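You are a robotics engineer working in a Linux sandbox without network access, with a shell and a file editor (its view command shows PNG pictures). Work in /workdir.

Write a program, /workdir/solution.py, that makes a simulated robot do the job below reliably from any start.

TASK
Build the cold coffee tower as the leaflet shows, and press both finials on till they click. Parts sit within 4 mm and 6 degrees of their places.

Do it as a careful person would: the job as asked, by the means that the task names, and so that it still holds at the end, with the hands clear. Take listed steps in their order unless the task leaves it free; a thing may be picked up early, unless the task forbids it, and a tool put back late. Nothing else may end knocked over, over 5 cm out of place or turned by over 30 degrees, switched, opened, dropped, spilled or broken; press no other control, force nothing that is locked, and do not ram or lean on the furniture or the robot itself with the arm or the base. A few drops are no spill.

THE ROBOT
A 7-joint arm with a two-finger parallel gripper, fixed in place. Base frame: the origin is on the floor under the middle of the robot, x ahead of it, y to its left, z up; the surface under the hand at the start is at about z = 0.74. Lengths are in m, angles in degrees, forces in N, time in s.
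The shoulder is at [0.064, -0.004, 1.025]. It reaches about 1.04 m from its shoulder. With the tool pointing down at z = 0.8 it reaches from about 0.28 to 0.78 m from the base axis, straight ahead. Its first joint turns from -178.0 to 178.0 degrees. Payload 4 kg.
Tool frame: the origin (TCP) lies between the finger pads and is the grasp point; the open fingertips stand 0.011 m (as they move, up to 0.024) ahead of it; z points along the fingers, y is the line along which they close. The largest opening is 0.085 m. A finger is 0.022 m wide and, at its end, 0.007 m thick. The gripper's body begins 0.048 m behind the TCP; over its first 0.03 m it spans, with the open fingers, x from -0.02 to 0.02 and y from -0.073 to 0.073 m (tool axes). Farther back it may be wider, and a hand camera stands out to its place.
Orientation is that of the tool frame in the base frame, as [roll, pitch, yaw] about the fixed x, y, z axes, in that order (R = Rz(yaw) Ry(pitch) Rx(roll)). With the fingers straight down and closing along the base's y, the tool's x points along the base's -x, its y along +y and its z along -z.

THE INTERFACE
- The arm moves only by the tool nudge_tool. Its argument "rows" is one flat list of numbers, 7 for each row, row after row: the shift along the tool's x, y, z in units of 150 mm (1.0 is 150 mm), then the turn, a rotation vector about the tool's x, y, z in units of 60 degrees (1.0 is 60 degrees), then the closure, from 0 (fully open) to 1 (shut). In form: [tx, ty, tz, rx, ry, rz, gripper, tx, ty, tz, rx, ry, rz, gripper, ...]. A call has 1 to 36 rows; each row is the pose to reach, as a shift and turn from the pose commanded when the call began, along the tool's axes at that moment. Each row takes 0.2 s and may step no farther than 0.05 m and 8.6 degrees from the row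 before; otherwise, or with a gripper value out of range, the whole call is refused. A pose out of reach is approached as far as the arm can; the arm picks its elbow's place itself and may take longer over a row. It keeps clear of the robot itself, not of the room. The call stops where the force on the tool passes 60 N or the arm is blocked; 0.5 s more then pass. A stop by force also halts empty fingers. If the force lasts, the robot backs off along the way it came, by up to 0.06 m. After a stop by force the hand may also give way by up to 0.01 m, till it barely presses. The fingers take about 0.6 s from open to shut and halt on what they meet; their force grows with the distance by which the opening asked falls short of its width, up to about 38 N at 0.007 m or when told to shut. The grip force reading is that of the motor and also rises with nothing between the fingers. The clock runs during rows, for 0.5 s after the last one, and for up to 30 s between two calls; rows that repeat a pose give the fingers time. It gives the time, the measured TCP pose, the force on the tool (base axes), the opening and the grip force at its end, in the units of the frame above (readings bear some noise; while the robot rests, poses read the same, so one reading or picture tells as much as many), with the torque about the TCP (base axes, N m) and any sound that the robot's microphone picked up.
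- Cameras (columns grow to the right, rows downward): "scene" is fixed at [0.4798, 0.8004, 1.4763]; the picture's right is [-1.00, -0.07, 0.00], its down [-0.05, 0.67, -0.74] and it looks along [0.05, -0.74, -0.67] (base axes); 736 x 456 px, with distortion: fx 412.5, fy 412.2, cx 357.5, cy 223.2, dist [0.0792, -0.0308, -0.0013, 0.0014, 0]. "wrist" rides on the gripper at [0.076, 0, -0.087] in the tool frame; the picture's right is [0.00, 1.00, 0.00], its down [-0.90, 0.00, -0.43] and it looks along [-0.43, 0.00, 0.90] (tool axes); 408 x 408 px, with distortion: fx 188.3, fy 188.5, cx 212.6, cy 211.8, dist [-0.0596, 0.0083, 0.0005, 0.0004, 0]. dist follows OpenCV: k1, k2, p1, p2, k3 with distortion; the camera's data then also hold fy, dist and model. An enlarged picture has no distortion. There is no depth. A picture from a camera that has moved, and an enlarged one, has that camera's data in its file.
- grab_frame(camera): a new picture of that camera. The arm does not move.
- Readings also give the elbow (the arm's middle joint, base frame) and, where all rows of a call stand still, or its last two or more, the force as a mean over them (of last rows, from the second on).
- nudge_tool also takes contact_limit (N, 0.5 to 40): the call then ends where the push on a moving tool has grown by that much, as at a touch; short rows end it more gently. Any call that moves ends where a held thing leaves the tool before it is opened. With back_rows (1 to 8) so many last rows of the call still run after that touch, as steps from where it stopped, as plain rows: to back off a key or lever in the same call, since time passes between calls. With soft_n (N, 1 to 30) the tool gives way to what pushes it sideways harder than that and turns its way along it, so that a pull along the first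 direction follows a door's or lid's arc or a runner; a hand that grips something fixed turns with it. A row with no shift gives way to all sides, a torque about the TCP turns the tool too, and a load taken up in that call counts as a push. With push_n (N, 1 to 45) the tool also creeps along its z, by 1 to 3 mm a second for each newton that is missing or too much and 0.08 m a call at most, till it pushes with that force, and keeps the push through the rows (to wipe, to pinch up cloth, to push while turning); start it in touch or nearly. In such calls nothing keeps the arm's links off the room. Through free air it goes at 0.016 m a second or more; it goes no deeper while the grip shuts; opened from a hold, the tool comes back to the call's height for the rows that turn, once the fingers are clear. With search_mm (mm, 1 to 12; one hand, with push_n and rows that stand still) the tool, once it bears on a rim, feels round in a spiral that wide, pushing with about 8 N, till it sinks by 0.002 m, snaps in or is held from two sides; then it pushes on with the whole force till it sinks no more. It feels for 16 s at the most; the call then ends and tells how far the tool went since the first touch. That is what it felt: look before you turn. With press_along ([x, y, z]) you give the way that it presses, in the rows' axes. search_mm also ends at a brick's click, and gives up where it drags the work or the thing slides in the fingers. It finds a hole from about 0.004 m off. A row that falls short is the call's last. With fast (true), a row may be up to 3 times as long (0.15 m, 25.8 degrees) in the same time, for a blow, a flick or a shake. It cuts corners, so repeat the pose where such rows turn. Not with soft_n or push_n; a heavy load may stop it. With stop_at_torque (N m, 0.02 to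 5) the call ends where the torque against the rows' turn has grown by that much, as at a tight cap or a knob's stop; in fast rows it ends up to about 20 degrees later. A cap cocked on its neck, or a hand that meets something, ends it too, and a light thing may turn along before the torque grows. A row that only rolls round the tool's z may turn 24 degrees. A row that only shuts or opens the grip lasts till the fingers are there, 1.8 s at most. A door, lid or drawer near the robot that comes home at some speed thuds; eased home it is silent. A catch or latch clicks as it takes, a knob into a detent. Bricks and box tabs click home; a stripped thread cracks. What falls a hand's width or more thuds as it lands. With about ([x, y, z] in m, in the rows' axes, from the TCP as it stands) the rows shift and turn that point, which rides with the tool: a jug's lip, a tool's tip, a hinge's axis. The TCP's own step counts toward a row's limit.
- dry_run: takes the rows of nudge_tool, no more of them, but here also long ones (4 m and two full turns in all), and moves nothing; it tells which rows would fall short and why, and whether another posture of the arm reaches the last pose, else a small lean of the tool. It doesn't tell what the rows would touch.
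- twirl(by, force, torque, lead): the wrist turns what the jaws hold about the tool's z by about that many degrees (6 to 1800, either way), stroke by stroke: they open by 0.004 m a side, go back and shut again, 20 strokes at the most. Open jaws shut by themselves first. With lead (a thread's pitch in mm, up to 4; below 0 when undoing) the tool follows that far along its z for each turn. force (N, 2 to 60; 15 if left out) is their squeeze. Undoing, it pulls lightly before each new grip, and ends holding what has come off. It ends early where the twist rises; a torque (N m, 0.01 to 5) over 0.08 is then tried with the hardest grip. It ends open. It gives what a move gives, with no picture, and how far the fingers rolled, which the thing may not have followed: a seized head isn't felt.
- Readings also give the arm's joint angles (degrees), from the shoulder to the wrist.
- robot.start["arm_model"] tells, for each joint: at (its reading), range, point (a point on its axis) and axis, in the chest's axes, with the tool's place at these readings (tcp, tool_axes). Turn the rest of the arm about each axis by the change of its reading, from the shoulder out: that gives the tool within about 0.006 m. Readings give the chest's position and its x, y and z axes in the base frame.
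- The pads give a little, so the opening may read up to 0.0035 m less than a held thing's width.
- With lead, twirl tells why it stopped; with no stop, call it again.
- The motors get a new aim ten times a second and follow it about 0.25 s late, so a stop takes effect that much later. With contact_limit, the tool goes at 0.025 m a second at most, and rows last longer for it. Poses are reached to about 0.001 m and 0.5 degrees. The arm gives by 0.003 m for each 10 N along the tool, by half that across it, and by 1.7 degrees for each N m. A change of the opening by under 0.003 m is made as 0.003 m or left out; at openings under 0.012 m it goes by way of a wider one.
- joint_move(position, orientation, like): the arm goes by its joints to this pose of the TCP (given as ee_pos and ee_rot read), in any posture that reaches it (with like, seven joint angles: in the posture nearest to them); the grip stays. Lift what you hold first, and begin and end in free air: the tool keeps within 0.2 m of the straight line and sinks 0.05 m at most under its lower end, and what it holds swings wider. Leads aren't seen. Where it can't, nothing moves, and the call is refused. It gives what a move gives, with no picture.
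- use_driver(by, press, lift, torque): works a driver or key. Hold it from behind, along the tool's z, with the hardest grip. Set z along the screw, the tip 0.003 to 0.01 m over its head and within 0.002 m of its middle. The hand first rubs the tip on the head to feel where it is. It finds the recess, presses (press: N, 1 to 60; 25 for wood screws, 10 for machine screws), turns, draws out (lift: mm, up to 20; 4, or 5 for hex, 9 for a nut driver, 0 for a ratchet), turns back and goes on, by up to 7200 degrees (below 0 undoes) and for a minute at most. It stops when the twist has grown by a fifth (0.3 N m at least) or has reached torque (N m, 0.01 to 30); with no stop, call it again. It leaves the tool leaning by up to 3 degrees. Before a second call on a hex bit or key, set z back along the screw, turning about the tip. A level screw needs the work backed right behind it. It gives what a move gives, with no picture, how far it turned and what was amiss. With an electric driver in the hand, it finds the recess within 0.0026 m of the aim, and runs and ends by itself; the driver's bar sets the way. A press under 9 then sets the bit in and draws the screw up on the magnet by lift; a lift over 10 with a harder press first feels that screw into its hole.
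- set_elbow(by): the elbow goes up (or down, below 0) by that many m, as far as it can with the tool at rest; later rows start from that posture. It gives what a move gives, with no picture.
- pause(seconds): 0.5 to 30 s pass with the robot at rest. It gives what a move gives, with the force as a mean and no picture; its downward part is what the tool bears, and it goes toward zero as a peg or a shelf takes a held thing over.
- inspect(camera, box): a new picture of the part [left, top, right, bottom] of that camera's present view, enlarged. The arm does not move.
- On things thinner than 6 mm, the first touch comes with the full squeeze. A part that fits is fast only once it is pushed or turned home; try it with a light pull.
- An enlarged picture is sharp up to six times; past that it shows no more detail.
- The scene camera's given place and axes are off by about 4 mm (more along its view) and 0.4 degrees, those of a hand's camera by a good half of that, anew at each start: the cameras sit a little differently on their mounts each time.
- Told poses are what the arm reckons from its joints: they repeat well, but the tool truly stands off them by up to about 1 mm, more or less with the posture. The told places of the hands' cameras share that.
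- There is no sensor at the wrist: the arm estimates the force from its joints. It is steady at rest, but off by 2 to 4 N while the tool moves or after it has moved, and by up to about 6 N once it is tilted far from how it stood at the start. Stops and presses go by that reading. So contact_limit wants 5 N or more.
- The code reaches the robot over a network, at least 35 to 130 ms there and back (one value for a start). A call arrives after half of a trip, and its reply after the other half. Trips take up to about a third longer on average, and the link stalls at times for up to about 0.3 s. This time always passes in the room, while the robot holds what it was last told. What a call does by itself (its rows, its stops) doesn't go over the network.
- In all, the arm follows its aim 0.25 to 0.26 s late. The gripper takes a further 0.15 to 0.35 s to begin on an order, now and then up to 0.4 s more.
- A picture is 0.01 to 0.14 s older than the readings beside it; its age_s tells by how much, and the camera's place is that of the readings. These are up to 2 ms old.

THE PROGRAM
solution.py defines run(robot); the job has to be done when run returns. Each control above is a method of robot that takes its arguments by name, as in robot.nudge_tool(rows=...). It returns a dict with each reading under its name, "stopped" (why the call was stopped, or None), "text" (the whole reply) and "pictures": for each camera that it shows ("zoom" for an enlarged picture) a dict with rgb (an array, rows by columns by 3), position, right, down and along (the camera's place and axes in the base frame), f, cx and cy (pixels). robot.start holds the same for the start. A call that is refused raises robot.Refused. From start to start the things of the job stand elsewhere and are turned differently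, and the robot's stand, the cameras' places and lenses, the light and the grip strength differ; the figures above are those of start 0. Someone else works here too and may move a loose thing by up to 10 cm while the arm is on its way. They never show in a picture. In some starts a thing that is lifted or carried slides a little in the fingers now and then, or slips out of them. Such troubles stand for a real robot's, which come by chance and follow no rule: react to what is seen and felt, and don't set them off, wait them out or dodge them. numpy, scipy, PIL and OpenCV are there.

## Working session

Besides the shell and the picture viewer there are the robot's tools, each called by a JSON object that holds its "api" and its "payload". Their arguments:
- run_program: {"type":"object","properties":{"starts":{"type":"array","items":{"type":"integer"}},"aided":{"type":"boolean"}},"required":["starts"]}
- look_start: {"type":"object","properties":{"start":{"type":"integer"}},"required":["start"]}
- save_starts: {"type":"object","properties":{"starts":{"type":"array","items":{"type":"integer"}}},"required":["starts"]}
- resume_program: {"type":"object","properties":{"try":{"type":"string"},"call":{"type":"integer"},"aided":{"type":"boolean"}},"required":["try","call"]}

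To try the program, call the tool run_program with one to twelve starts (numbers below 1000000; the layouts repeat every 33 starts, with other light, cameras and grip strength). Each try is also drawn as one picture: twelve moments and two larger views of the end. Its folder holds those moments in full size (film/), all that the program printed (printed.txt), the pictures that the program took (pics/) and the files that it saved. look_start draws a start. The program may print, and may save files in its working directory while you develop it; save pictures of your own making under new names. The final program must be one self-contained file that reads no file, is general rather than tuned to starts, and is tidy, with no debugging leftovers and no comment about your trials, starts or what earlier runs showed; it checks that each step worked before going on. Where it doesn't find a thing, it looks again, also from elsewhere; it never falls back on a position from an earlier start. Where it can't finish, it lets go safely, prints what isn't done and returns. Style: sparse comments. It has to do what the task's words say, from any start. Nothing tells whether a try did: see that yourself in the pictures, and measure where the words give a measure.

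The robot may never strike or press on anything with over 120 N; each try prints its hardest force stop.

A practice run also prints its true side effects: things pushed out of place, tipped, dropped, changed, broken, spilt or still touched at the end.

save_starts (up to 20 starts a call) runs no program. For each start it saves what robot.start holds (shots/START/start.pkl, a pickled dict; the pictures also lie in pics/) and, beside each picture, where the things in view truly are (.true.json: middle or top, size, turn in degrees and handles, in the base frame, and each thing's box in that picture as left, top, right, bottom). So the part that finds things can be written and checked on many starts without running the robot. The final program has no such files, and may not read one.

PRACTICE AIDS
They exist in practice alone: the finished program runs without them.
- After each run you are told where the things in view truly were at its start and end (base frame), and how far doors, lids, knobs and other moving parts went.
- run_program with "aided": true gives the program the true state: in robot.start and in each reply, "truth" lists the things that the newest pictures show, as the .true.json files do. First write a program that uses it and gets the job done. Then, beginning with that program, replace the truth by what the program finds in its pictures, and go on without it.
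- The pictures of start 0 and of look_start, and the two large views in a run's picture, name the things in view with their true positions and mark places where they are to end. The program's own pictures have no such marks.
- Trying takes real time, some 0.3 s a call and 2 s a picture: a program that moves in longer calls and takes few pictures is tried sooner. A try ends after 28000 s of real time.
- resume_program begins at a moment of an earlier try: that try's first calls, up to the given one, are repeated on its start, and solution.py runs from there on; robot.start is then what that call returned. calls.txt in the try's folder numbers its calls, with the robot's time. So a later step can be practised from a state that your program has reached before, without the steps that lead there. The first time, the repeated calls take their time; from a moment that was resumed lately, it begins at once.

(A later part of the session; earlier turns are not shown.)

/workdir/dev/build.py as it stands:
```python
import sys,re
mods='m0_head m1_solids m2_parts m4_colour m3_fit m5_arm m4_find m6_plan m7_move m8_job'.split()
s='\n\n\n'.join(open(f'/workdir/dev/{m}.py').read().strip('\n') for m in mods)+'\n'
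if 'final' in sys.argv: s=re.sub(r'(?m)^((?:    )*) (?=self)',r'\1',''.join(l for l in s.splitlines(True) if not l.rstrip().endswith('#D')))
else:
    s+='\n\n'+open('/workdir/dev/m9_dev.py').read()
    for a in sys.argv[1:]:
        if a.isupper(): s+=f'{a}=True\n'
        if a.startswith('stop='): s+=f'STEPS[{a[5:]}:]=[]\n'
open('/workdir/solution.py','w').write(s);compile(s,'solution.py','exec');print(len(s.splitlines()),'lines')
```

```bash
cd /workdir; sed -n 1,380p dev/m8_job.py
```

```text
# ---------------------------------------------------------------- the job

# The leaflet's steps: the part, its place along the base, its foot's height, and how deep it goes in (mm).
Step = namedtuple('Step', 'kind x z depth')
STEPS = [Step(*s) for s in (
    ('base', 0, 0, 0), ('carafe', 0, 22, 3), ('medium post', -PIN_X, 22, 18), ('medium post', PIN_X, 22, 18),
    ('shelf', 0, 112, 30), ('funnel', 0, 98, 26), ('short post', -PIN_X, 124, 18), ('short post', PIN_X, 124, 18),
    ('shelf', 0, 174, 30), ('beaker', 0, 171, 15), ('basket', 0, 203, 45), ('disc', 0, 254, 6),
    ('long post', -PIN_X, 186, 18), ('long post', PIN_X, 186, 18), ('shelf', 0, 301, 30),
    ('finial', -PIN_X, 313, 18), ('finial', PIN_X, 313, 18), ('valve', 0, 287, 26), ('flask', 0, 321, 14),
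    ('lid', 0, 394, 7))]
HOVER = 0.025
PRESENT, STANDING = 0.17, 0.14
SURVEY_BOX, FINGER_BOX, WHOLE_BOX = (92, 20, 332, 260), (112, 170, 312, 370), (0, 0, 408, 408)


def stations(side):
    ys = np.linspace(0.5, -0.5, 6) * (1 if side > 0 else -1)
    return ([gaze([0.4, y, 1.15], -EZ, turn(EZ, 55) @ [0.4, y, 0]) for y in ys]
            + [gaze([0.63 - 0.1 * abs(y), y, 1.15], [0.05, 0, -1], turn(EZ, -30) @ [0.6, y, 0]) for y in ys[::-1]])


def supports(step):
    """The steps whose parts the step's part goes onto."""
    before = STEPS[:STEPS.index(step)]
    if step.kind == 'shelf':
        return before[-2:]
    return [s for s in before if s.x == step.x or s.kind == 'base'][-1:]


def rested(thing, others):
    """The thing set exactly upright and onto its footing, where it is nearly so."""
    middle = thing.middle
    if thing.tilt < 4:
        thing = Thing(thing.kind, frame(swing(thing.T[:3, 2], EZ), middle) @ shifted(thing.T, -middle))
    if thing.kind != 'leaflet':
        floor = footing(thing.kind, 0 if thing.tilt < 4 else 90, middle[None, :2], others)[0]
        drop = carry(thing.T, cloud(thing.kind))[:, 2].min() - floor
        if abs(drop) < 3 * MM:
            thing = Thing(thing.kind, shifted(thing.T, -EZ * drop))
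    return thing


class Job:
    """`ghosts` are parts at the places where they were last known; `fast` are the finials that have clicked."""

    def __init__(self, robot):
        self.arm = Arm(robot)
        self.error, self.tint, self.table = np.eye(4), None, None
        self.loose, self.tower, self.held, self.pull = [], {}, None, EZ
        self.ghosts, self.studied, self.vetted, self.fast = [], [], [], set()
        self.tower_in_doubt = False

    @property
    def things(self):
        return [*self.tower.values(), *self.loose]

    @property
    def load(self):
        return self.held.points[::3] if self.held else np.zeros((0, 3))

    def others(self, thing):
        return [t for t in self.things if t is not thing]

    def room(self, without=None):
        return Room(self.arm.kinematics, self.others(without) + self.ghosts)

    def missing(self):
        kinds = [t.kind for t in self.things + [self.held] if t]
        return [k for k in SOLIDS for _ in range(COUNT[k] - kinds.count(k))]

    def undone(self):
        return [s for s in STEPS if s not in self.tower or (s.kind == 'finial' and s not in self.fast)]

    def travel(self, T, q):
        """Goes to T by a clear way; tells whether there was one."""
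        arm = self.arm
        way = self.room().route(arm.pose, arm.q, T, q, max(arm.gap, arm.opening), self.held)
        if way is None:
            return False
        out, postures, into = way
        if out is not arm.pose:
            arm.move(out)
        for posture in postures[:-1]:
            arm.swing(posture)
        arm.swing(postures[-1], into)
        if into is not T:
            arm.move(T)
        elif not self.held and abs(arm.gap - arm.opening) > 3 * MM:
            arm.grip(arm.opening)
        self.check_hold()
        return True

    def has_slipped_out(self):
        return self.held and (self.arm.gap < width_of(self.held.kind) - 5 * MM or 'left the tool' in (self.arm.stopped or ''))

    def check_hold(self):
        if self.has_slipped_out():
            raise Trouble(f'the {self.held.kind} slipped out')

    # ------------------------------------------------------------ looking

    def look(self, box):
        view = View(self.arm.picture(box), self.error, self.arm.gap, self.tint, self.held)
        self.tint = view.tint
        D.view(view, self)  #D
        return view

    def survey(self):
        arm = self.arm
        arm.move(shifted(arm.pose, EZ * max(0, 1.05 - arm.pose[2, 3])))
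        poses = np.array(stations(arm.pose[1, 3]))
        views, fingers = [], []
        for T, q in zip(poses, arm.kinematics.solve(poses)[0]):
            if self.travel(T, q):
                views.append(self.look(SURVEY_BOX))
                if len(views) == 3:
                    fingers.append(self.look(FINGER_BOX))
        self.table = table_top(views)
        boards = find(views, self.table, [], [k for k in self.missing() if k in BOARDS])
        self.error = calibrate(views, [b for b in boards if b.kind != 'leaflet'], fingers)
        self.take_note(boards)
        self.take_note(find(views, self.table, self.things, self.missing()))
        D.log('survey', untwist(self.error).round(4), self.missing())  #D

    def take_note(self, found):
        for thing in found:
            D.log('  found', thing.kind, thing.middle.round(3), round(thing.tilt), *getattr(thing, 'stats', ()), quiet=len(found) > 5)  #D
            thing = rested(thing, self.things)
            ghosts = [g for g in self.ghosts if g.kind == thing.kind]
            if ghosts:
                self.ghosts.remove(min(ghosts, key=lambda g: np.linalg.norm(g.middle - thing.middle)))
            if thing.kind == 'base':
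                self.tower = {STEPS[0]: thing}
            else:
                self.loose.append(thing)

    def lose(self, thing):
        self.loose.remove(thing)
        self.ghosts.append(thing)

    def drop_absent(self, views):
        """Gives up the loose parts in whose places the views show bare table; tells whether there were any."""
        canvases, absent = [Canvas(v, self.table, self.things) for v in views], False
        for part in [t for t in self.loose if t.kind in BANDS]:
            bare = np.concatenate([c.bareness(part) for c in canvases])
            if len(bare) > 80 and bare.mean() > 2:
                D.log('  absent', part.kind, part.middle.round(3), bare.mean().round(2), len(bare))  #D
                self.lose(part)
                absent = True
        return absent

    def presence(self, thing, views):
        """How well the views bear the thing out, by its edges and its colours; None if they hardly show it."""
        gain, _, count = worth(thing, [Canvas(v, self.table, self.others(thing)) for v in views])
        support = refine(thing, views, self.things, [MM, MM, 0.3 * MM, 0.005, 0.005, 0.01], 2 * MM)[1]
        D.log(f'  presence {thing.kind} s{support:.2f} g{gain / max(count, 1):.1f} n{count:.0f}', D.off(thing), quiet=support + 0.06 * gain / max(count, 1) > 0.25)  #D
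        return support + 0.06 * gain / count if count > 150 else None

    def view_anew(self, spot, radius, earlier):
        """Goes where the spot can be seen, away from the earlier views, and takes a picture of it; or None."""
        distance = 0.2 + radius
        ways = np.vstack([[EZ]] + [unit(ring(8) * slope + EZ) for slope in (0.3, 0.7, 1.3)])
        marks = spot + ring(8) * min(radius, 0.05) / 2
        cost = []
        for way in ways:
            eye = spot + way * distance
            blocked = np.any([cast(t.solids, t.T, eye, unit(marks - eye))[0] < distance - 0.03 for t in self.things], 0)
            near = sum(max(0, 1 - angle(way, v.T[:3, 3] - spot) / 35) for v in earlier)
            cost += [4 * np.mean(blocked) + 4 * near + 2 * (1 - way[2])] * 8
        poses = np.array([gaze(spot + way * distance, -way, heading) for way in ways for heading in ring(8)])
        room = self.room()
        q, strain = room.postures(poses)
        cost = cost + strain + 0.3 * np.abs(q - self.arm.joints).max(1)
        order = np.argsort(cost)[:min(40, np.isfinite(cost).sum())]
        if len(order):
            clear, high = room.clearances(q[order], OPEN, self.load)
            for i in order[(clear > 0.025) & (high > 0.06)][:4]:
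                if self.travel(poses[i], q[i]):
                    return self.look(self.arm.box_for(spot[None], radius))
        return None

    def seek(self, spot, radius):
        """Looks round a spot from several sides for what is missing."""
        D.log(' seek', self.missing(), spot.round(3), radius)  #D
        views = []
        allowed = np.linalg.norm(np.indices(CELLS).transpose(1, 2, 0) * CELL + CORNER - spot[:2], axis=2) < 1.3 * radius
        for _ in range(3):
            view = self.view_anew(spot, radius, views)
            if view is None:
                break
            views.append(view)
            if len(views) > 1:
                self.drop_absent(views)
                found = find(views, self.table, self.things, self.missing(), allowed)
                self.take_note(found)
                if found:
                    break

    def search(self):
        """Looks for the missing parts: where they last were, and then all over the table."""
        for ghost in list(self.ghosts):
            if ghost in self.ghosts:
                self.seek(np.r_[ghost.middle[:2], TABLE + 0.02], 0.16)
        if any(k in BANDS or k == 'base' for k in self.missing()):
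            D.log(' search all', self.missing())  #D
            ys = np.linspace(0.5, -0.5, 6) * np.sign(self.arm.pose[1, 3] + 1e-9)
            spots = [(0.36, y, TABLE) for y in ys] + [(0.66, y, TABLE) for y in ys[::-1]]
            views = [v for spot in spots if (v := self.view_anew(np.array(spot), 0.22, []))]
            self.drop_absent(views)
            self.take_note(find(views, self.table, self.things, self.missing()))
        self.ghosts = []

    def study(self, part):
        """Takes a close look at a part that doesn't stand upright."""
        self.lose(part)
        known = list(self.loose)
        self.seek(part.middle, np.linalg.norm(BOUNDS[part.kind][1] - BOUNDS[part.kind][0]) / 2 + 0.02)
        self.studied += [t for t in self.loose if t not in known]

    def relocate(self, part, views, reach):
        """Corrects the part's pose by the views, the last of which has to bear it out."""
        spread = [reach, reach] + ([1e-5, 1e-4, 1e-4, 0.05] if part.tilt < 1 else [0.2 * MM, 0.03, 0.03, 0.08])
        thing, support = refine(part, views, self.others(part), spread, reach)
        D.log(f'  relocate {part.kind} s{support:.2f}', ((thing.middle - part.middle) / MM).round(1), f'{apart(thing.T, part.T)[1]:.1f}deg', D.off(thing))  #D
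        part.T = thing.T
        presence = self.presence(part, views[-1:])
        if presence is not None and presence < PRESENT + (0.1 if part.kind == 'shelf' else 0):
            self.lose(part)
            raise Trouble(f'the {part.kind} is not where it was')

    def fit_grip(self, view):
        """Finds how the held part sits in the fingers now: most likely as it was taken, or else slid and
        swung the way its weight pulls it now or pulled it then."""
        held, to_camera = self.held, inv(MOUNT @ self.error)
        screens, ray = hand_screens(view)[:1], unit(held.middle - MOUNT[:3, 3])

        def fit(down, slide, roll, slack, handicap):
            axes = frame(swing(EZ, down * [1, 0, 1]), EZ * 0.01)

            def pose(x):
                return axes @ twist(x + [0, 0, slide * MM, 0, np.radians(roll), 0]) @ inv(axes) @ held.T

            spread = [slack[0] * MM, 0.3 * MM, slack[1] * MM, 0.004, 0.015 * slack[1], 0.004]
            x, [(support, n)] = fit_edges([(view, held.solids, lambda x: to_camera @ pose(x), screens)], spread,
                                          min(3, 1 + slack[1]) * MM)
            shift = (Thing(held.kind, pose(x)).middle - held.middle) / MM
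            unseen = abs(shift @ ray) - np.linalg.norm(np.cross(shift, ray))
            return support * n / (n + 30) / (handicap + (handicap > 1) * np.clip(0.05 * unseen, 0, 0.25)), pose(x), (slide, roll, handicap)

        now = -view.tool[2, :3]
        downs = [now] if angle(now, self.pull) < 20 else [now, self.pull, unit(now + self.pull)]
        fits = [fit(now, 0, 0, (0.5, 0.5), 1)]
        fits += [fit(down, slide, roll, (0.6, 3), 1.2 + slide / 200 + abs(roll) / 100) for down in downs
                 for slide in (0, 5, 10, 16, 22, 28) for roll in ((0, 8, -8, 18, -18) if slide < 12 else (0,))]
        fits += [fit(now, 0, roll, (3, 3), 1.45) for roll in (0, 8, -8)]
        support, T, how = max(fits, key=lambda f: f[0])
        D.log(f'  grip s{fits[0][0]:.2f} best s{support:.2f}', how, D.tw(T @ inv(held.T)), D.off(Thing(held.kind, view.tool @ T)))  #D
        D.how = how, fits[0][0]  #D
        self.held = view.held = Thing(held.kind, T)

    def fit_tower(self, views, focus, play):
        """Lays the tower on the views: as a whole, and the parts in focus each with some play of its own.
        Returns how well it is borne out."""
        parts = [self.tower[s] for s in focus]
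        centre = parts[0].middle
        near = sorted((t for t in self.tower.values() if t not in parts), key=lambda t: cKDTree(t.points).query(centre)[0])

        def pose(thing, x):
            own = x[4 + 2 * parts.index(thing):][:2] if thing in parts else (0, 0)
            return frame(turn(EZ, np.degrees(x[3])), centre + x[:3]) @ shifted(thing.T, np.r_[own, 0] - centre)

        seen = [(v, t) for v in views for t in parts + near[:5] if shows(v, t)]
        x, support = fit_edges([(v, t.solids, lambda x, v=v, t=t: inv(v.T) @ pose(t, x), screens_for(t, v, self.things))
                                for v, t in seen], [1.5 * MM, 1.5 * MM, 0.5 * MM, 0.01] + [play] * 2 * len(parts), 2.5 * MM)
        D.log('  tower', D.tw(x[:4]), (x[4:] / MM).round(1), ' '.join(f'{t.kind[:4]}{s:.2f}/{n}' for (_, t), (s, n) in zip(seen, support)))  #D
        overall = sum(s * n for s, n in support) / (1 + sum(n for _, n in support))
        x[2] = 0
        for thing in self.tower.values() if overall > STANDING else ():
            thing.T = pose(thing, x)
        return overall

    # ------------------------------------------------------------ handling

    def seat(self, step):
        """Where the step's part belongs, on the parts below it as they stand."""
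        base = self.tower[STEPS[0]].T
        below = np.array([(self.tower[s].T if s in self.tower else self.seat(s))[:3, 3] for s in supports(step)])
        T = base @ frame(p=[step.x * MM, 0, step.z * MM])
        if step.x == 0 or supports(step) != STEPS[:1]:
            T[:2, 3] = below[:, :2].mean(0)
        if step.kind == 'shelf':
            T[:3, :3] = swing(T[:3, 0], (below[1] - below[0]) * [1, 1, 0]) @ T[:3, :3]
        return T

    def plan_for(self, part, step, bound=np.inf, without=None):
        """The best way to take the part for the step, with the tower as it will then stand."""
        before, after = STEPS[:STEPS.index(step)], STEPS[STEPS.index(step):]
        used = {s.kind for s in before} - {s.kind for s in after}
        things = [t for t in self.others(without or part) + self.ghosts if t not in self.loose or t.kind not in used]
        room = Room(self.arm.kinematics, things + [Thing(s.kind, self.seat(s)) for s in before if s not in self.tower])
        ledge = {'shelf': -np.inf, 'finial': 2 * MM}.get(step.kind, 0 if step.x else step.depth * MM)
        return plan_pick(room, part, [self.seat(step)], self.arm.joints, step.depth * MM + HOVER, ledge, bound)

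    def stand_off(self, T, q):
        """The poses back along the tool's axis that the arm can reach, farthest first, with their joint angles."""
        poses = np.array([backed(T, d) for d in (STAND_OFF, 0.06, 0.035)])
        qs, ok = self.arm.kinematics.solve(poses, q)
        ok &= self.room().self_clearance(poses) > 0.01
        ok[-1] = True
        return list(zip(poses[ok], qs[ok]))

    def take(self, plan):
        arm, part = self.arm, plan.part
        grasp = inv(part.T) @ plan.pose
        D.log(f' take {part.kind} c{plan.cost:.1f} lean {angle(grasp[:3, 2], -EZ) * np.sign(grasp[2, 0]):.0f}', (grasp[:3, 3] / MM).round(), 'q', np.degrees(plan.q).round())  #D
        arm.opening = plan.opening
        if not any(self.travel(T, q) for T, q in self.stand_off(plan.pose, plan.q)):
            raise Trouble(f'no clear way to the {part.kind}')
        away = arm.pose
        views = [self.look(WHOLE_BOX)]
        if self.drop_absent(views):
            raise Trouble('something has been moved')
        self.relocate(part, views, 5 * MM)
        try:
            arm.move(backed(part.T @ grasp, 0.035))
            self.relocate(part, views + [self.look(arm.box_for(part.points, 0.008))], 2.5 * MM)
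            pick = part.T @ grasp
            if self.room(part).access(pick, part)[0] <= 0:
                raise Trouble(f'no room round the {part.kind}')
            arm.move(backed(pick, 0.033))
            arm.feel(pick, step=5 * MM)
            if arm.is_off(pick, 4 * MM, 3):
                self.lose(part)
                raise Trouble(f'the hand met something at the {part.kind}')
            arm.grip(0)
            D.log('  gap', arm.gap, D.tw(inv(pick) @ arm.pose), quiet=True)  #D
            if abs(arm.gap - width_of(part.kind)) > 3.5 * MM:
                self.lose(part)
                raise Trouble(f'the fingers missed the {part.kind}')
        except Trouble:
            arm.grip(plan.opening)
            arm.move(away, step=0.015)
            raise
        self.loose.remove(part)
        self.held, self.pull = Thing(part.kind, inv(grasp)), -pick[2, :3]
        arm.move(shifted(pick, EZ * LIFT), step=0.012)
        self.check_hold()
        self.draw_in()

    def draw_in(self):
        """Brings a part that was lifted near the table's edge farther over the table while it is still low."""
        arm, room = self.arm, self.room()
        inside = ndimage.distance_transform_edt(self.table) * CELL

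        def margin(shift):
            cell = (carry(arm.pose, self.held.middle)[:2] + shift[:2] - CORNER) / CELL
            return min(0.15, inside[tuple(np.clip(cell, 0, np.subtract(CELLS, 1)).astype(int))])

        shifts = [u * d for d in (0.05, 0.08, 0.11) for u in ring(12) if margin(u * d) > margin(0 * u) + 0.035]
        for shift in sorted(shifts, key=lambda s: -margin(s)):
            q, ok = arm.kinematics.solve(np.array([shifted(arm.pose, shift * t) for t in np.linspace(0, 1, 9)]), arm.joints)
            clear = room.clearances(q, arm.gap, self.load)[0]
            if ok.all() and clear.min() > min(clear[0] - MM, 0.015):
                D.log('  draw in', shift.round(2), margin(0 * shift).round(2))  #D
                arm.move(shifted(arm.pose, shift), step=0.025)
                return self.check_hold()

    def lookouts(self, hover, q, marks):
        """Poses at and beside hover from which the marks show past the hand and its load, best first."""
        poses = np.array([hover] + [shifted(hover, u * 0.042) for u in ring(8) @ swing(EX, hover[:3, 1] * [1, 1, 0]).T])
        qs, ok = self.arm.kinematics.solve(poses, q)
        clear = self.room().clearances(qs, self.arm.gap, self.load)[0]
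        ok &= clear > min(clear[0], 0.012) - MM
        ok[0] = True
        seen = []
        for T in poses:
            eye = (T @ MOUNT)[:3, 3]
            screens = (hand_solids(self.arm.gap), T), (self.held.solids, T @ self.held.T)
            free = np.all([np.isinf(cast(*s, eye, unit(marks - eye))[0]) for s in screens], 0)
```

```bash
cd /workdir; sed -n 380,700p dev/m8_job.py
```

```text
            free = np.all([np.isinf(cast(*s, eye, unit(marks - eye))[0]) for s in screens], 0)
            seen.append(np.mean(free & (unit(marks - eye) @ (T @ MOUNT)[:3, 2] > 0.75)))
        seen[0] += 0.2
        return [(poses[i], qs[i]) for i in np.argsort(seen)[::-1] if ok[i]]

    def sight(self, step):
        """Brings the held part over its place and measures both; returns the plan and the part's goal."""
        arm, rise = self.arm, step.depth * MM + HOVER
        entry = self.seat(step)[:3, 3] + EZ * step.depth * MM
        marks = np.vstack([self.tower[s].points for s in supports(step)])
        marks = marks[(marks[:, 2] > entry[2] - 0.025)
                      & (np.linalg.norm(marks - entry, axis=1) < (0.09 if step.kind == 'shelf' else 0.04))]
        for plan in plan_place(self.room(), self.held, [self.seat(step)], arm.joints, rise)[:4]:
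            if any(self.travel(T, q) for T, q in self.lookouts(shifted(plan.pose, EZ * rise), plan.q, marks)[:2]):
                break
        else:
            raise Trouble(f'no way to set the {step.kind} in its place')
        D.log(f' put c{plan.cost:.1f}', 'q', np.degrees(plan.q).round())  #D
        spin = inv(self.seat(step)) @ plan.part.T
        view = self.look(arm.box_for(np.vstack([marks, carry(arm.pose, self.held.points)]), 0.012))
        self.fit_grip(view)
        if self.fit_tower([view], supports(step), 0.4 * MM) < STANDING:
            self.tower_in_doubt = True
            raise Trouble('the tower is not as it was')
        return plan, self.seat(step) @ spin

    def put_on(self, step):
        """Sets the held part at its place on the tower, trying a little to each side if it doesn't go in."""
        arm, depth = self.arm, step.depth * MM
        arm.clicked = False
        for offset in np.array([0 * EX, 0 * EX, EX, -EX, EY, -EY, 2 * EX, -2 * EX]) * 1.8 * MM:
            plan, goal = self.sight(step)
            goal = shifted(goal, swing(EY, plan.pose[:3, 1] * [1, 1, 0]) @ offset)
            place = goal @ inv(self.held.T)
            if self.room().access(place, Thing(step.kind, goal))[0] <= 0:
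                continue
            hover, home = shifted(place, EZ * (depth + HOVER)), place[2, 3] + (8 if step.kind == 'finial' else 2.5) * MM
            arm.move(hover, step=0.025)
            for limit in (8, 13):
                if arm.pose[2, 3] > home:
                    arm.feel(shifted(place, -EZ * 2 * MM), limit)
                    self.check_hold()
                    D.log('  inserted', ((arm.pose[:3, 3] - place[:3, 3]) / MM).round(1), arm.force, arm.stopped and 'touch')  #D
            if arm.pose[2, 3] <= home:
                self.tower[step] = Thing(step.kind, goal)
                if step.kind == 'finial':
                    self.press_held(step, place)
                return self.let_go(plan.opening)
            arm.move(hover, step=0.01)
        raise Trouble(f'the {step.kind} does not go home')

    def press_held(self, step, place):
        arm = self.arm
        arm.feel(shifted(place, -EZ * 0.011), 35, 1.5 * MM)
        D.log('  pressed', ((arm.pose[:3, 3] - place[:3, 3]) / MM).round(1), arm.force, arm.clicked)  #D
        arm.send([arm.pose] * 2)
        if arm.clicked:
            self.fast.add(step)

    def press_top(self, step):
        """Presses a finial that sits on its pin with the shut fingertips."""
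        arm, finial = self.arm, self.tower[step]
        room, tip = self.room(finial), hand_boxes(0)[0, 1, 2]
        poses = np.array([backed(frame(turn(EZ, heading) @ turn(EY, 180 + lean), carry(finial.T, EZ * 0.031)), tip)
                          for heading in range(0, 360, 30) for lean in (0, 15, -15, 30, -30)])
        q, cost = workable(room, poses, HOVER)
        cost += 8 * (1 + poses[:, 2, 2]) + 0.1 * np.abs(q - arm.joints).max(1)
        cost[room.clearances(q, 0)[0] < 8 * MM] = np.inf
        arm.opening, arm.clicked = 0, False
        for i in np.argsort(cost)[:min(5, np.isfinite(cost).sum())]:
            hover = shifted(poses[i], EZ * HOVER)
            if self.travel(hover, arm.kinematics.solve(hover[None], q[i])[0][0]):
                arm.move(shifted(poses[i], EZ * 0.012))
                arm.feel(shifted(poses[i], -EZ * 0.012), 36, 2 * MM)
                D.log('  pressed top', ((arm.pose[:3, 3] - poses[i][:3, 3]) / MM).round(1), arm.force, arm.clicked, f'lean {angle(poses[i][:3, 2], -EZ):.0f}')  #D
                if arm.clicked:
                    self.fast.add(step)
                arm.move(hover, step=0.012)
                self.tower_in_doubt |= not self.confirm(step)
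                return
        raise Trouble('no way to press the finial')

    def let_go(self, opening):
        arm = self.arm
        self.held = None
        arm.grip(opening)
        start = arm.pose
        arm.move(backed(start, 0.03), step=0.012)
        arm.move(self.stand_off(start, arm.q)[0][0], step=0.03)

    def confirm(self, step, view=None):
        """Whether the step's part sits in its place, by the view given or else by two new ones."""
        part, views = self.tower[step], []
        for view in [view] * bool(view) + [None] * 2:
            view = view or self.view_anew(part.middle, np.ptp(BOUNDS[part.kind], axis=0).max() / 2 + 0.025, views)
            if view:
                views.append(view)
                self.fit_tower([view], [step], 0.7 * MM)
                if (self.presence(part, [view]) or 0) > PRESENT:
                    return True
        return False

    def check_tower(self):
        """Looks the tower over: finds it again if it has been moved, strikes off the parts that have
        left it, and counts in a lost part that has fallen into its place."""
        base, views = self.tower[STEPS[0]], []
        half = (max(t.points[:, 2].max() for t in self.tower.values()) - TABLE) / 2
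        for _ in range(2):
            view = self.view_anew(base.T[:3, 3] + EZ * half, 0.2, views)
            views += [view] if view else []
        if (self.presence(base, views) or 1) < 0.3:
            for moved in find(views, self.table, self.loose, ['base']):
                shift = min(turns_of('shelf', rested(moved, []).T), key=lambda T: apart(T, base.T)[1]) @ inv(base.T)
                D.log('  base moved', D.tw(inv(base.T) @ shift @ base.T))  #D
                for part in self.tower.values():
                    part.T = shift @ part.T
        self.fit_tower(views, STEPS[:1], 1e-5)
        for step in list(self.tower)[1:]:
            if (self.presence(self.tower[step], views) or 1) < 0.05 and not self.confirm(step):
                self.ghosts.append(self.tower.pop(step))
                self.fast.discard(step)
        for step in self.undone()[:1]:
            if step.kind in self.missing() and step not in self.tower:
                self.tower[step] = Thing(step.kind, self.seat(step))
                if self.confirm(step):
                    self.ghosts = [g for g in self.ghosts if g.kind != step.kind]
                else:
                    del self.tower[step]
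        self.tower_in_doubt = False

    def free_places(self, part):
        """Poses on clear stretches of the table in which the part could rest, nearest first."""
        cells = np.argwhere(ndimage.binary_erosion(self.table, iterations=14))
        spots = cells[(cells % 4 == 0).all(1)] * CELL + CORNER
        space = cKDTree(self.room(part).points[:, :2]).query(spots)[0] - np.ptp(BOUNDS[part.kind], axis=0).max() / 2
        cost = (np.linalg.norm(spots - part.middle[:2], axis=1) + 3 * np.abs(np.linalg.norm(spots, axis=1) - 0.48)
                + 10 * np.maximum(0, 0.08 - space) + 3 * np.maximum(0, 0.25 - np.linalg.norm(spots - self.tower[STEPS[0]].middle[:2], axis=1)))
        cost[space < 0.02] = np.inf
        for _ in range(3):
            if np.isfinite(cost.min()):
                spot = spots[cost.argmin()]
                cost[np.linalg.norm(spots - spot, axis=1) < 0.12] = np.inf
                for tilt in sorted(RESTS.get(part.kind, (0,)), key=lambda t: abs(t - part.tilt))[:2]:
                    for yaw in range(0, 360, 45) if tilt % 180 or part.kind == 'shelf' else (0,):
                        yield frame(turn(EZ, yaw), np.r_[spot, TABLE]) @ resting(part.kind, tilt)

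    def put_down(self, goals):
        """Sets the held part on the table."""
        arm = self.arm
        for drop in np.array([0, 3, 7, 15]) * MM:
            plans = plan_place(self.room(), self.held, [shifted(g, EZ * drop) for g in goals], arm.joints, LIFT)
            if plan := next((p for p in plans[:4] if self.travel(shifted(p.pose, EZ * LIFT), p.q)), None):
                break
        else:
            raise Trouble(f'no place to set the {self.held.kind} down')
        self.fit_grip(self.look(arm.box_for(carry(arm.pose, self.held.points), 0.012)))
        place = plan.part.T @ inv(self.held.T)
        arm.move(shifted(place, EZ * HOVER), step=0.02)
        arm.feel(shifted(place, -EZ * (drop + 2 * MM)))
        self.check_hold()
        self.loose.append(Thing(plan.part.kind, shifted(plan.part.T, -EZ * drop)))
        self.let_go(plan.opening)

    def lay_anew(self, part, step):
        """Lays the part where it can be taken for the step; tells whether there was a way."""
        room = self.room(part)
        if plan_pick(room, part, [part.T], self.arm.joints, LIFT):
            for goal in self.free_places(part):
                if self.plan_for(Thing(part.kind, goal), step, 6, part):
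                    if plan := plan_pick(room, part, [goal], self.arm.joints, LIFT):
                        self.take(plan)
                        self.put_down([goal])
                        return True
        return False

    def make_room(self, part):
        """Moves away a thing that is on the part or close beside it."""
        tree = cKDTree(part.points)
        gaps = {t: tree.query(t.points)[0].min() for t in self.loose if t is not part and t.kind in BANDS}
        for thing in self.room(part).buried(part) or sorted((t for t in gaps if gaps[t] < 0.06), key=gaps.get):
            room, goals = self.room(thing), list(self.free_places(thing))[:10]
            if goals and not room.buried(thing) and (plan := plan_pick(room, thing, goals, self.arm.joints, LIFT)):
                self.take(plan)
                return self.put_down(goals)
        self.lose(part)
        raise Trouble(f'no way to take the {part.kind}')

    def is_unclear(self, part):
        return part not in self.studied and (part.tilt > 1 or part.kind == 'finial')

    def look_ahead(self, step):
        """Deals with a part for a later step that the growing tower may put out of reach; tells whether it did."""
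        for part in [t for t in self.loose if t.kind != step.kind and t not in self.vetted]:
            steps = [s for s in self.undone() if s.kind == part.kind]
            toward = (self.tower[STEPS[0]].middle - part.middle) * [1, 1, 0]
            if steps and np.linalg.norm(toward) < 0.28 and not self.room(part).buried(part):
                if self.is_unclear(part):
                    self.study(part)
                    return True
                self.vetted.append(part)
                nearer = Thing(part.kind, shifted(part.T, unit(toward) * 4 * MM))
                if not self.plan_for(nearer, steps[-1], 9, part) and self.lay_anew(part, steps[-1]):
                    D.log(' moved early', part.kind)  #D
                    return True
        return False

    def advance(self, step):
        """Does the next thing that the step needs."""
        if step in self.tower:
            return self.press_top(step)
        parts = [t for t in self.loose if t.kind == step.kind]
        if not parts:
            self.search()
            if step not in self.tower and not any(t.kind == step.kind for t in self.loose):
                raise Stuck(f'the {step.kind} is not to be found')
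            return
        unclear = [p for p in parts if self.is_unclear(p)]
        if unclear:
            return self.study(unclear[0])
        plan = None
        for part in parts:
            if not self.room(part).buried(part):
                plan = self.plan_for(part, step, plan.cost if plan else np.inf) or plan
        if plan is None:
            free = [p for p in parts if not self.room(p).buried(p)]
            if not any(self.lay_anew(p, step) for p in free):
                self.make_room((free or parts)[0])
            return
        self.take(plan)
        self.put_on(step)
        if not self.confirm(step, self.look(self.arm.box_for(self.tower[step].points, 0.025))):
            self.ghosts.append(self.tower.pop(step))
            self.fast.discard(step)
            self.tower_in_doubt = True
            raise Trouble(f'the {step.kind} is not in its place')

    def empty_hand(self):
        arm = self.arm
        if self.has_slipped_out():
            ghost = Thing(self.held.kind, arm.pose @ self.held.T)
            self.ghosts.append(Thing(ghost.kind, shifted(ghost.T, EZ * (TABLE - ghost.points[:, 2].min()))))
            self.tower_in_doubt |= np.linalg.norm((ghost.middle - self.tower[STEPS[0]].middle)[:2]) < 0.17
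            self.held = None
            arm.grip(0.04)
        elif self.held:
            self.put_down(list(self.free_places(Thing(self.held.kind, arm.pose @ self.held.T))))

    def build(self):
        if self.table is None:  #D
         self.survey()
        self.search()
        effort, checked = Counter(), False
        while self.undone() or not checked:
            step = (self.undone() or STEPS[:1])[0]
            D.step(self, step)  #D
            effort[step] += 1
            if effort[step] > 45:
                raise Stuck(f'the {step.kind} failed too often')
            try:
                self.empty_hand()
                checked = bool(self.tower) and not self.undone()
                if self.tower_in_doubt or checked:
                    self.check_tower()
                elif self.ghosts:
                    self.search()
                elif not (self.tower and self.look_ahead(step)):
                    self.advance(step)
            except Trouble as trouble:
                effort[step] += 2
                print(f'{step.kind}: {trouble}')
                D.log('TROUBLE', trouble)  #D

    def stand_clear(self):
        """Sets down what is still held and takes the open hand well away from everything."""
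        arm = self.arm
        try:
            self.empty_hand()
        except Trouble:
            for _ in range(6):
                arm.feel(shifted(arm.aim, -EZ * 0.09))
                if arm.stopped:
                    break
            self.let_go(arm.gap + 0.012)
        arm.opening = max(arm.opening, 0.03)
        room, poses = self.room(), np.array(stations(1))
        q, cost = room.postures(poses)
        cost += np.linalg.norm(poses[:, :3, 3] - arm.pose[:3, 3], axis=1)
        cost[room.tree.query(poses[:, :3, 3])[0] < 0.18] = np.inf
        if room.clearances(arm.q[None], OPEN)[0][0] < 0.03:
            any(self.travel(poses[i], q[i]) for i in np.argsort(cost)[:np.isfinite(cost).sum()])


def run(robot):
    return D.run(robot)  #D
    job = Job(robot)
    try:
        job.build()
    except (Stuck, Trouble) as reason:
        print(f'Stopped: {reason}.')
    try:
        job.stand_clear()
    except Trouble as trouble:
        print(f'The hand may not be clear: {trouble}.')
    left = [f'{s.kind} (not clicked)' if s in job.tower else s.kind for s in job.undone()]
    print('Not done: ' + ', '.join(left) if left else 'The tower is built and both finials have clicked.')
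```

```bash
cd /workdir; cat dev/m7_move.py dev/m9_dev.py dev/t_job.py dev/st.py dev/res.py
```

```text
# ---------------------------------------------------------------- moving

class Trouble(Exception):
    """Something didn't go as planned."""


class Refusal(Trouble):
    """The robot would not make a move."""


class Stuck(Exception):
    """The job can't be finished."""


class Arm:
    """`pose` is the tool's pose as measured; `aim` is the one commanded, from which rows are reckoned."""

    def __init__(self, robot):
        self.robot, self.kinematics = robot, Kinematics(robot.start)
        self.lens = robot.start['pictures']['wrist']
        self.opening, self.clicked = OPEN, False
        self.note(robot.start)

    def note(self, reading):
        self.pose = self.aim = reading_pose(reading)
        self.joints = np.radians(reading['joint angles'])
        self.gap, self.stopped = reading['finger_gap'], reading['stopped']
        self.clicked |= any(sound in reading['text'].partition('heard:')[2] for sound in ('snap', 'click'))
        self.force = np.array(reading['ft_force']); D.reading(reading)  #D

    @property
    def q(self):
        """The joint angles at which the model's tool stands where the true one does."""
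        q, ok = self.kinematics.solve(self.pose[None], self.joints)
        return q[0] if ok[0] else self.joints

    def is_off(self, P, distance, degrees):
        return np.greater(apart(self.pose, P), (distance, degrees)).any()

    def call(self, control, goal, **arguments):
        try:
            self.note(control(**arguments))
        except self.robot.Refused as refusal:
            raise Refusal(f'a move was refused: {refusal}') from None
        if not self.stopped and 'contact_limit' in arguments:
            self.aim = goal
        elif not self.stopped and not self.is_off(goal, 1.3 * MM, 0.7):
            self.aim = goal @ twist(0.4 * untwist(inv(goal) @ self.pose))
        D.sent(self, goal, arguments)  #D

    def send(self, poses, **options):
        rows = []
        for P in poses:
            x = untwist(inv(self.aim) @ P)
            rows += [*x[:3] / 0.15, *np.degrees(x[3:]) / 60, 1 - min(self.opening / OPEN, 1)]
        self.call(self.robot.nudge_tool, poses[-1], rows=[float(v) for v in rows], **options)

    def check_arrival(self, P):
        if self.stopped or self.is_off(P, 4.5 * MM, 1.3):
            raise Trouble(self.stopped or 'the arm fell short')

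    def follow(self, rows):
        for i in range(0, len(rows), 36):
            self.send(rows[i:i + 36])
            self.check_arrival(rows[i:i + 36][-1])

    def move(self, *poses, step=0.045):
        """Goes straight from pose to pose."""
        self.follow([P for leg in zip((self.aim, *poses), poses) for P in spaced(leg, step)])

    def swing(self, q, T=None):
        """Moves the joints evenly to the posture q, with the tool ending at T. Rows let the elbow wander,
        so they serve only for short stretches on which the move by joints is refused."""
        start = self.q
        path = self.kinematics.forward(np.linspace(start, q, 9))[0]
        places, T = path[:, :3, 3], path[-1] if T is None else T
        stray = np.linalg.norm(places - np.linspace(places[0], places[-1], 9), axis=1).max()
        if stray < 0.15 and places[:, 2].min() > places[[0, -1], 2].min() - 0.035:
            try:
                self.call(self.robot.joint_move, T, position=T[:3, 3].tolist(), orientation=roll_pitch_yaw(T),
                          like=np.degrees(q).tolist())
                return self.check_arrival(T)
            except Refusal:
                D.log('REFUSED', np.degrees(start).round(), np.degrees(q).round(), T[:3, 3].round(3))  #D
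                if np.abs(q - start).max() < 0.5:
                    return self.follow(spaced([self.aim, *path[1:-1], T], 0.035, 5))
        self.swing((start + q) / 2)
        self.swing(q, T)

    def feel(self, P, limit=8, step=3 * MM):
        """Goes slowly to P, or until something is touched."""
        self.send(spaced([self.aim, P], max(step, apart(self.aim, P)[0] / 30))[:36], contact_limit=limit)

    def grip(self, opening):
        self.opening = opening
        self.send([self.aim])

    def picture(self, box):
        reading = self.robot.inspect(camera='wrist', box=[int(v) for v in box])
        D.truth(reading)  #D
        return reading['pictures']['zoom']

    def box_for(self, points, margin):
        """The part of the hand camera's view that takes in the points, with a margin (m) round them."""
        p = carry(inv(self.pose @ MOUNT), points)
        x = (p[:, :2] / np.maximum(p[:, 2:], 0.02)).clip(-1.3, 1.3)
        u = x * (1 + self.lens['dist'][0] * (x ** 2).sum(1, keepdims=True)) * self.lens['f'] + [self.lens['cx'], self.lens['cy']]
        size = self.lens['rgb'].shape[0]
        low, high = u.min(0).clip(0, size), u.max(0).clip(0, size)
        half = int(np.clip((high - low).max() / 2 + margin * self.lens['f'] / max(p[:, 2].mean(), 0.05), 36, size / 2))
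        middle = ((low + high) / 2).clip(half, size - half).astype(int)
        return [*(middle - half), *(middle + half)]


import pickle, time, traceback, base64, zlib
NAME={'tower base':'base','tower shelf':'shelf','small carafe':'carafe','china funnel':'funnel','amber beaker':'beaker','grounds basket':'basket','spreader disc':'disc','drip valve':'valve','water flask':'flask','flask lid':'lid'}
class D:
    f=None;t=0;calls=0;views=[];things=[];stats=[];states={};last=None;t0=time.time();known=set()
    def log(*a,quiet=False):
        s=f'{D.t:.0f} '+' '.join(str(x) for x in a).replace('np.float64','').replace('np.float32','').replace('  ',' ').replace('  ',' ')
        if D.f is None: D.f=open('log.txt','w');D.g=open('calls_log.txt','w')
        if not quiet: D.f.write(s+'\n');D.f.flush()
        D.g.write(s+'\n');D.g.flush()
    def reading(r):
        D.t=r['time'];D.last=r
        extra=[l for l in r['text'].split('\n') if l.split(':')[0] not in('time','ee_pos','ee_rot','ft_force','wrist_torque','finger_gap','grasp_force','joint angles','elbow','chest position','chest axes')]
        extra=[l for l in extra if not l.startswith(('joints allow','mean force'))]
        if extra:
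            s=' | '.join(extra)[:300]
            D.log('   text:',s,quiet=not any(w in s for w in('sound','heard','click','thud','left','reach','block','short','crack','lean')) or s.endswith('row 1'))
    def sent(a,goal,o):
        D.calls+=1
        if 'like' in o and np.abs(np.degrees(a.joints)-o['like']).max()>6 and not a.stopped: D.log('POSTURE',np.round(o['like']),np.degrees(a.joints).round())
        D.log(f'    call {len(o.get("rows",()))//7} rows',o.get('contact_limit',''),'err',D.tw(inv(goal)@a.pose),'F',a.force,'gap',a.gap,'q',np.degrees(a.joints).round(),a.pose[:3,3].round(3),quiet=True)
    def truth(r):
        t=r.get('truth');D.things=(t.get('things') if isinstance(t,dict) else t) or []
    def view(v,job):
        D.views.append(dict(t=D.t,pic=dict(rgb=v.rgb,f=v.f,cx=v.c[0]+.5,cy=v.c[1]+.5,position=v.told[:3,3],right=v.told[:3,0],down=v.told[:3,1],along=v.told[:3,2]),error=job.error,gap=v.gap,tint=v.tint,
            held=v.held and (v.held.kind,v.held.T.copy()),tower=[(tuple(s),t.T.copy()) for s,t in job.tower.items()],loose=[(t.kind,t.T.copy()) for t in job.loose],truth=D.things))
        D.log('   view',len(D.views)-1,quiet=True)
    def stat(thing,gain,miss,count):
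        if count>40: D.stats.append((len(D.views)-1,thing.kind,gain/count,miss,count))
    def tw(x):
        x=untwist(x) if np.ndim(x)==2 else x
        return '('+' '.join(f'{v:.1f}' for v in np.r_[x[:3]*1e3,np.degrees(x[3:])])+')'
    def off(thing):
        c=[t for t in D.things if NAME.get(t['name'],t['name'])==thing.kind]
        if not c: return f'v{len(D.views)-1}'
        mid=lambda t:np.array(t['centre'])-carry(thing.T,EZ*t['size'][2]/2)
        t=min(c,key=lambda t:np.linalg.norm(mid(t)))
        return f"v{len(D.views)-1} true{D.tw(mid(t))} tilt {t['tilt']}/{thing.tilt:.0f}"
    def step(job,step):
        if STEPS.index(step) in D.states: return
        D.log('STEP',STEPS.index(step),step.kind,f'real {time.time()-D.t0:.0f} cpu {time.process_time():.0f}')
        D.states[STEPS.index(step)]=dict(t=D.t,kin=dict(job.arm.kinematics.__dict__),lens={**job.arm.lens,'rgb':np.zeros((408,1),np.uint8)},opening=job.arm.opening,error=job.error,tint=job.tint,table=job.table,
            tower=[(tuple(s),t.T.copy()) for s,t in job.tower.items()],loose=[(t.kind,t.T.copy()) for t in job.loose],ghosts=[(t.kind,t.T.copy()) for t in job.ghosts],fast=[tuple(s) for s in job.fast])
    def restore(s,robot):
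        class R: start={**robot.start,'pictures':{'wrist':s['lens']},'arm_model':dict(at=[0]*7,range=[[0,0]]*7,point=np.zeros((7,3)),axis=np.ones((7,3)))}
        job=Job(R);job.arm.robot=robot;job.arm.kinematics.__dict__.update(s['kin']);job.arm.opening=s['opening'];job.error,job.tint,job.table=s['error'],s['tint'],s['table']
        job.tower={Step(*k):Thing(k[0],T) for k,T in s['tower']};job.loose=[Thing(*t) for t in s['loose']];job.ghosts=[Thing(*t) for t in s['ghosts']];job.fast={Step(*k) for k in s['fast']}
        job.vetted=list(job.loose);return job
    def run(robot):
        np.set_printoptions(suppress=True,linewidth=200);job=None
        try:
            if STATE:
                job=D.restore(pickle.loads(zlib.decompress(base64.b64decode(STATE))),robot)
            else: job=Job(robot)
            try: job.build()
            except (Stuck,Trouble) as e: D.log('STUCK',e);print('STUCK',e)
            job.stand_clear()
            D.log('END',len(job.tower),len(job.fast),f'real {time.time()-D.t0:.0f} cpu {time.process_time():.0f}')
        except Exception:
            D.log(traceback.format_exc());print(traceback.format_exc()[-600:])
        pickle.dump(dict(views=D.views,stats=D.stats,states=D.states,table=job.table),open('log.pkl','wb'))
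STATE=None
SKIP_PRESS=False
# offline: runs the job's planning with an ideal arm and no vision, from the surveyed layouts (or RUN:step)
exec(open('/workdir/dev/st.py').read())
class Fake(Arm):
    def __init__(s,K,q,lens): s.kinematics,s.joints,s.lens=K,q,lens;s.pose=s.aim=K.forward(q[None])[0][0];s.gap=s.opening=OPEN;s.stopped=None;s.clicked=False;s.force=0;s.t=0;s.worst=(1,);s.n=0
    def check(s,qs):
        c=s.job.room().arm_clearance(*s.kinematics.forward(qs)[1::-1]).min();s.worst=min(s.worst,(round(c,3),len(s.job.tower)))
    def send(s,poses,**o):
        qs=[]
        for P in poses: q,ok=s.kinematics.solve(P[None],s.joints);s.joints=q[0];qs.append(q[0])
        s.check(np.array(qs));s.pose=s.aim=poses[-1] if ok[0] else s.kinematics.forward(q)[0][0];s.t+=.2*len(poses)+.6
        s.gap=s.opening if s.opening else s.grabbed;s.clicked=True
    def call(s,c,goal,like,**o):
        q=np.radians(like);s.check(np.linspace(s.joints,q,20));s.t+=.7+np.degrees(abs(q-s.joints).max())/20;s.joints=q;s.pose=s.aim=goal;s.n+=1
    class robot: joint_move=None
class J(Job):
    def look(s,box): return None
    def drop_absent(s,v): return False
    def relocate(s,part,*a): s.arm.grabbed=width_of(part.kind)
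    def fit_grip(s,v): pass
    def fit_tower(s,*a): return 1
    def confirm(s,*a): return True
    def check_tower(s): pass
    def study(s,p): s.studied.append(p);s.view_anew(p.middle,.05,[])
    def search(s): s.loose+=s.ghosts;s.ghosts=[]
def log(*a,quiet=False):
    if a[0] in('TROUBLE',' moved early') or os.environ.get('V') and not quiet: out.append(' '.join(map(str,a)))
D.log=log;D.step=lambda *a:0
_pd=Job.put_down
def pd(s,g): out.append(f'down {s.held.kind}@{len(s.tower)}');_pd(s,g)
J.put_down=pd
if sys.argv[0].endswith('t_job.py'):
  for n in sys.argv[1:]:
    out=[];t0=time.time()
    if ':' in n: job=getjob(n.split(':')[0],int(n.split(':')[1]));job.arm=Fake(job.arm.kinematics,job.arm.joints,job.arm.lens)
    else:
        job=getjob('016_start6',1);st,lg=survey(int(n));job.arm=Fake(Kinematics(st),np.radians(lg[-1][2]['joint angles']),job.arm.lens)
        job.table=pickle.load(open(f'dev/found/table{n}.pkl','rb')) if os.path.exists(f'dev/found/table{n}.pkl') else job.table
        job.loose,job.tower=[],{};job.take_note([Thing(*f[:2]) for f in pickle.load(open(f'dev/found/found{n}.pkl','rb'))])
    job.__class__=J;job.arm.job=job;job.tower_in_doubt=False
    so=sys.stdout;sys.stdout=open('/dev/null','w')
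    try: job.build()
    except Stuck as e: out.append(f'STUCK {e}')
    sys.stdout=so
    print(n,f'cpu {time.time()-t0:.0f} sim {job.arm.t:.0f} jm {job.arm.n} arm',*job.arm.worst,'; '.join(dict.fromkeys(out)) if not os.environ.get('V') else '\n'.join(out),flush=True)
exec(open('/workdir/dev/rv.py').read())
np.set_printoptions(suppress=True,linewidth=200,precision=3)
def getjob(run,step):
    L=getlog(run);s=L['states'][step]
    job=Job.__new__(Job);arm=Arm.__new__(Arm);job.arm=arm;arm.kinematics=Kinematics.__new__(Kinematics);arm.kinematics.__dict__.update(s['kin'])
    arm.joints=np.radians([0,10,0,90,0,80,0.]);arm.pose=arm.aim=arm.kinematics.forward(arm.joints[None])[0][0];arm.gap=arm.opening=OPEN;arm.lens=s['lens']
    job.error,job.tint,job.table=s['error'],s['tint'],s['table'];job.held=None;job.studied=[];job.vetted=[]
    job.tower={Step(*k):Thing(k[0],T) for k,T in s['tower']};job.loose=[Thing(*t) for t in s['loose']];job.ghosts=[];job.fast={Step(*k) for k in s['fast']}
    return job
# python3 dev/res.py RUN STEP [build args]: builds solution.py that goes on from the logged state; prints the call to resume from
import sys,pickle,zlib,base64,subprocess
run,step=sys.argv[1],int(sys.argv[2])
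s=pickle.load(open(f'/workdir/runs/{run}/log.pkl','rb'))['states'][step]
subprocess.run(['python3','/workdir/dev/build.py']+sys.argv[3:])
open('/workdir/solution.py','a').write(f'STATE={base64.b64encode(zlib.compress(pickle.dumps(s)))!r}\n')
print('call',[l.split()[0] for l in open(f'/workdir/runs/{run}/calls.txt') if float(l.split()[1])<=s['t']+.01][-1],s['t'])
```

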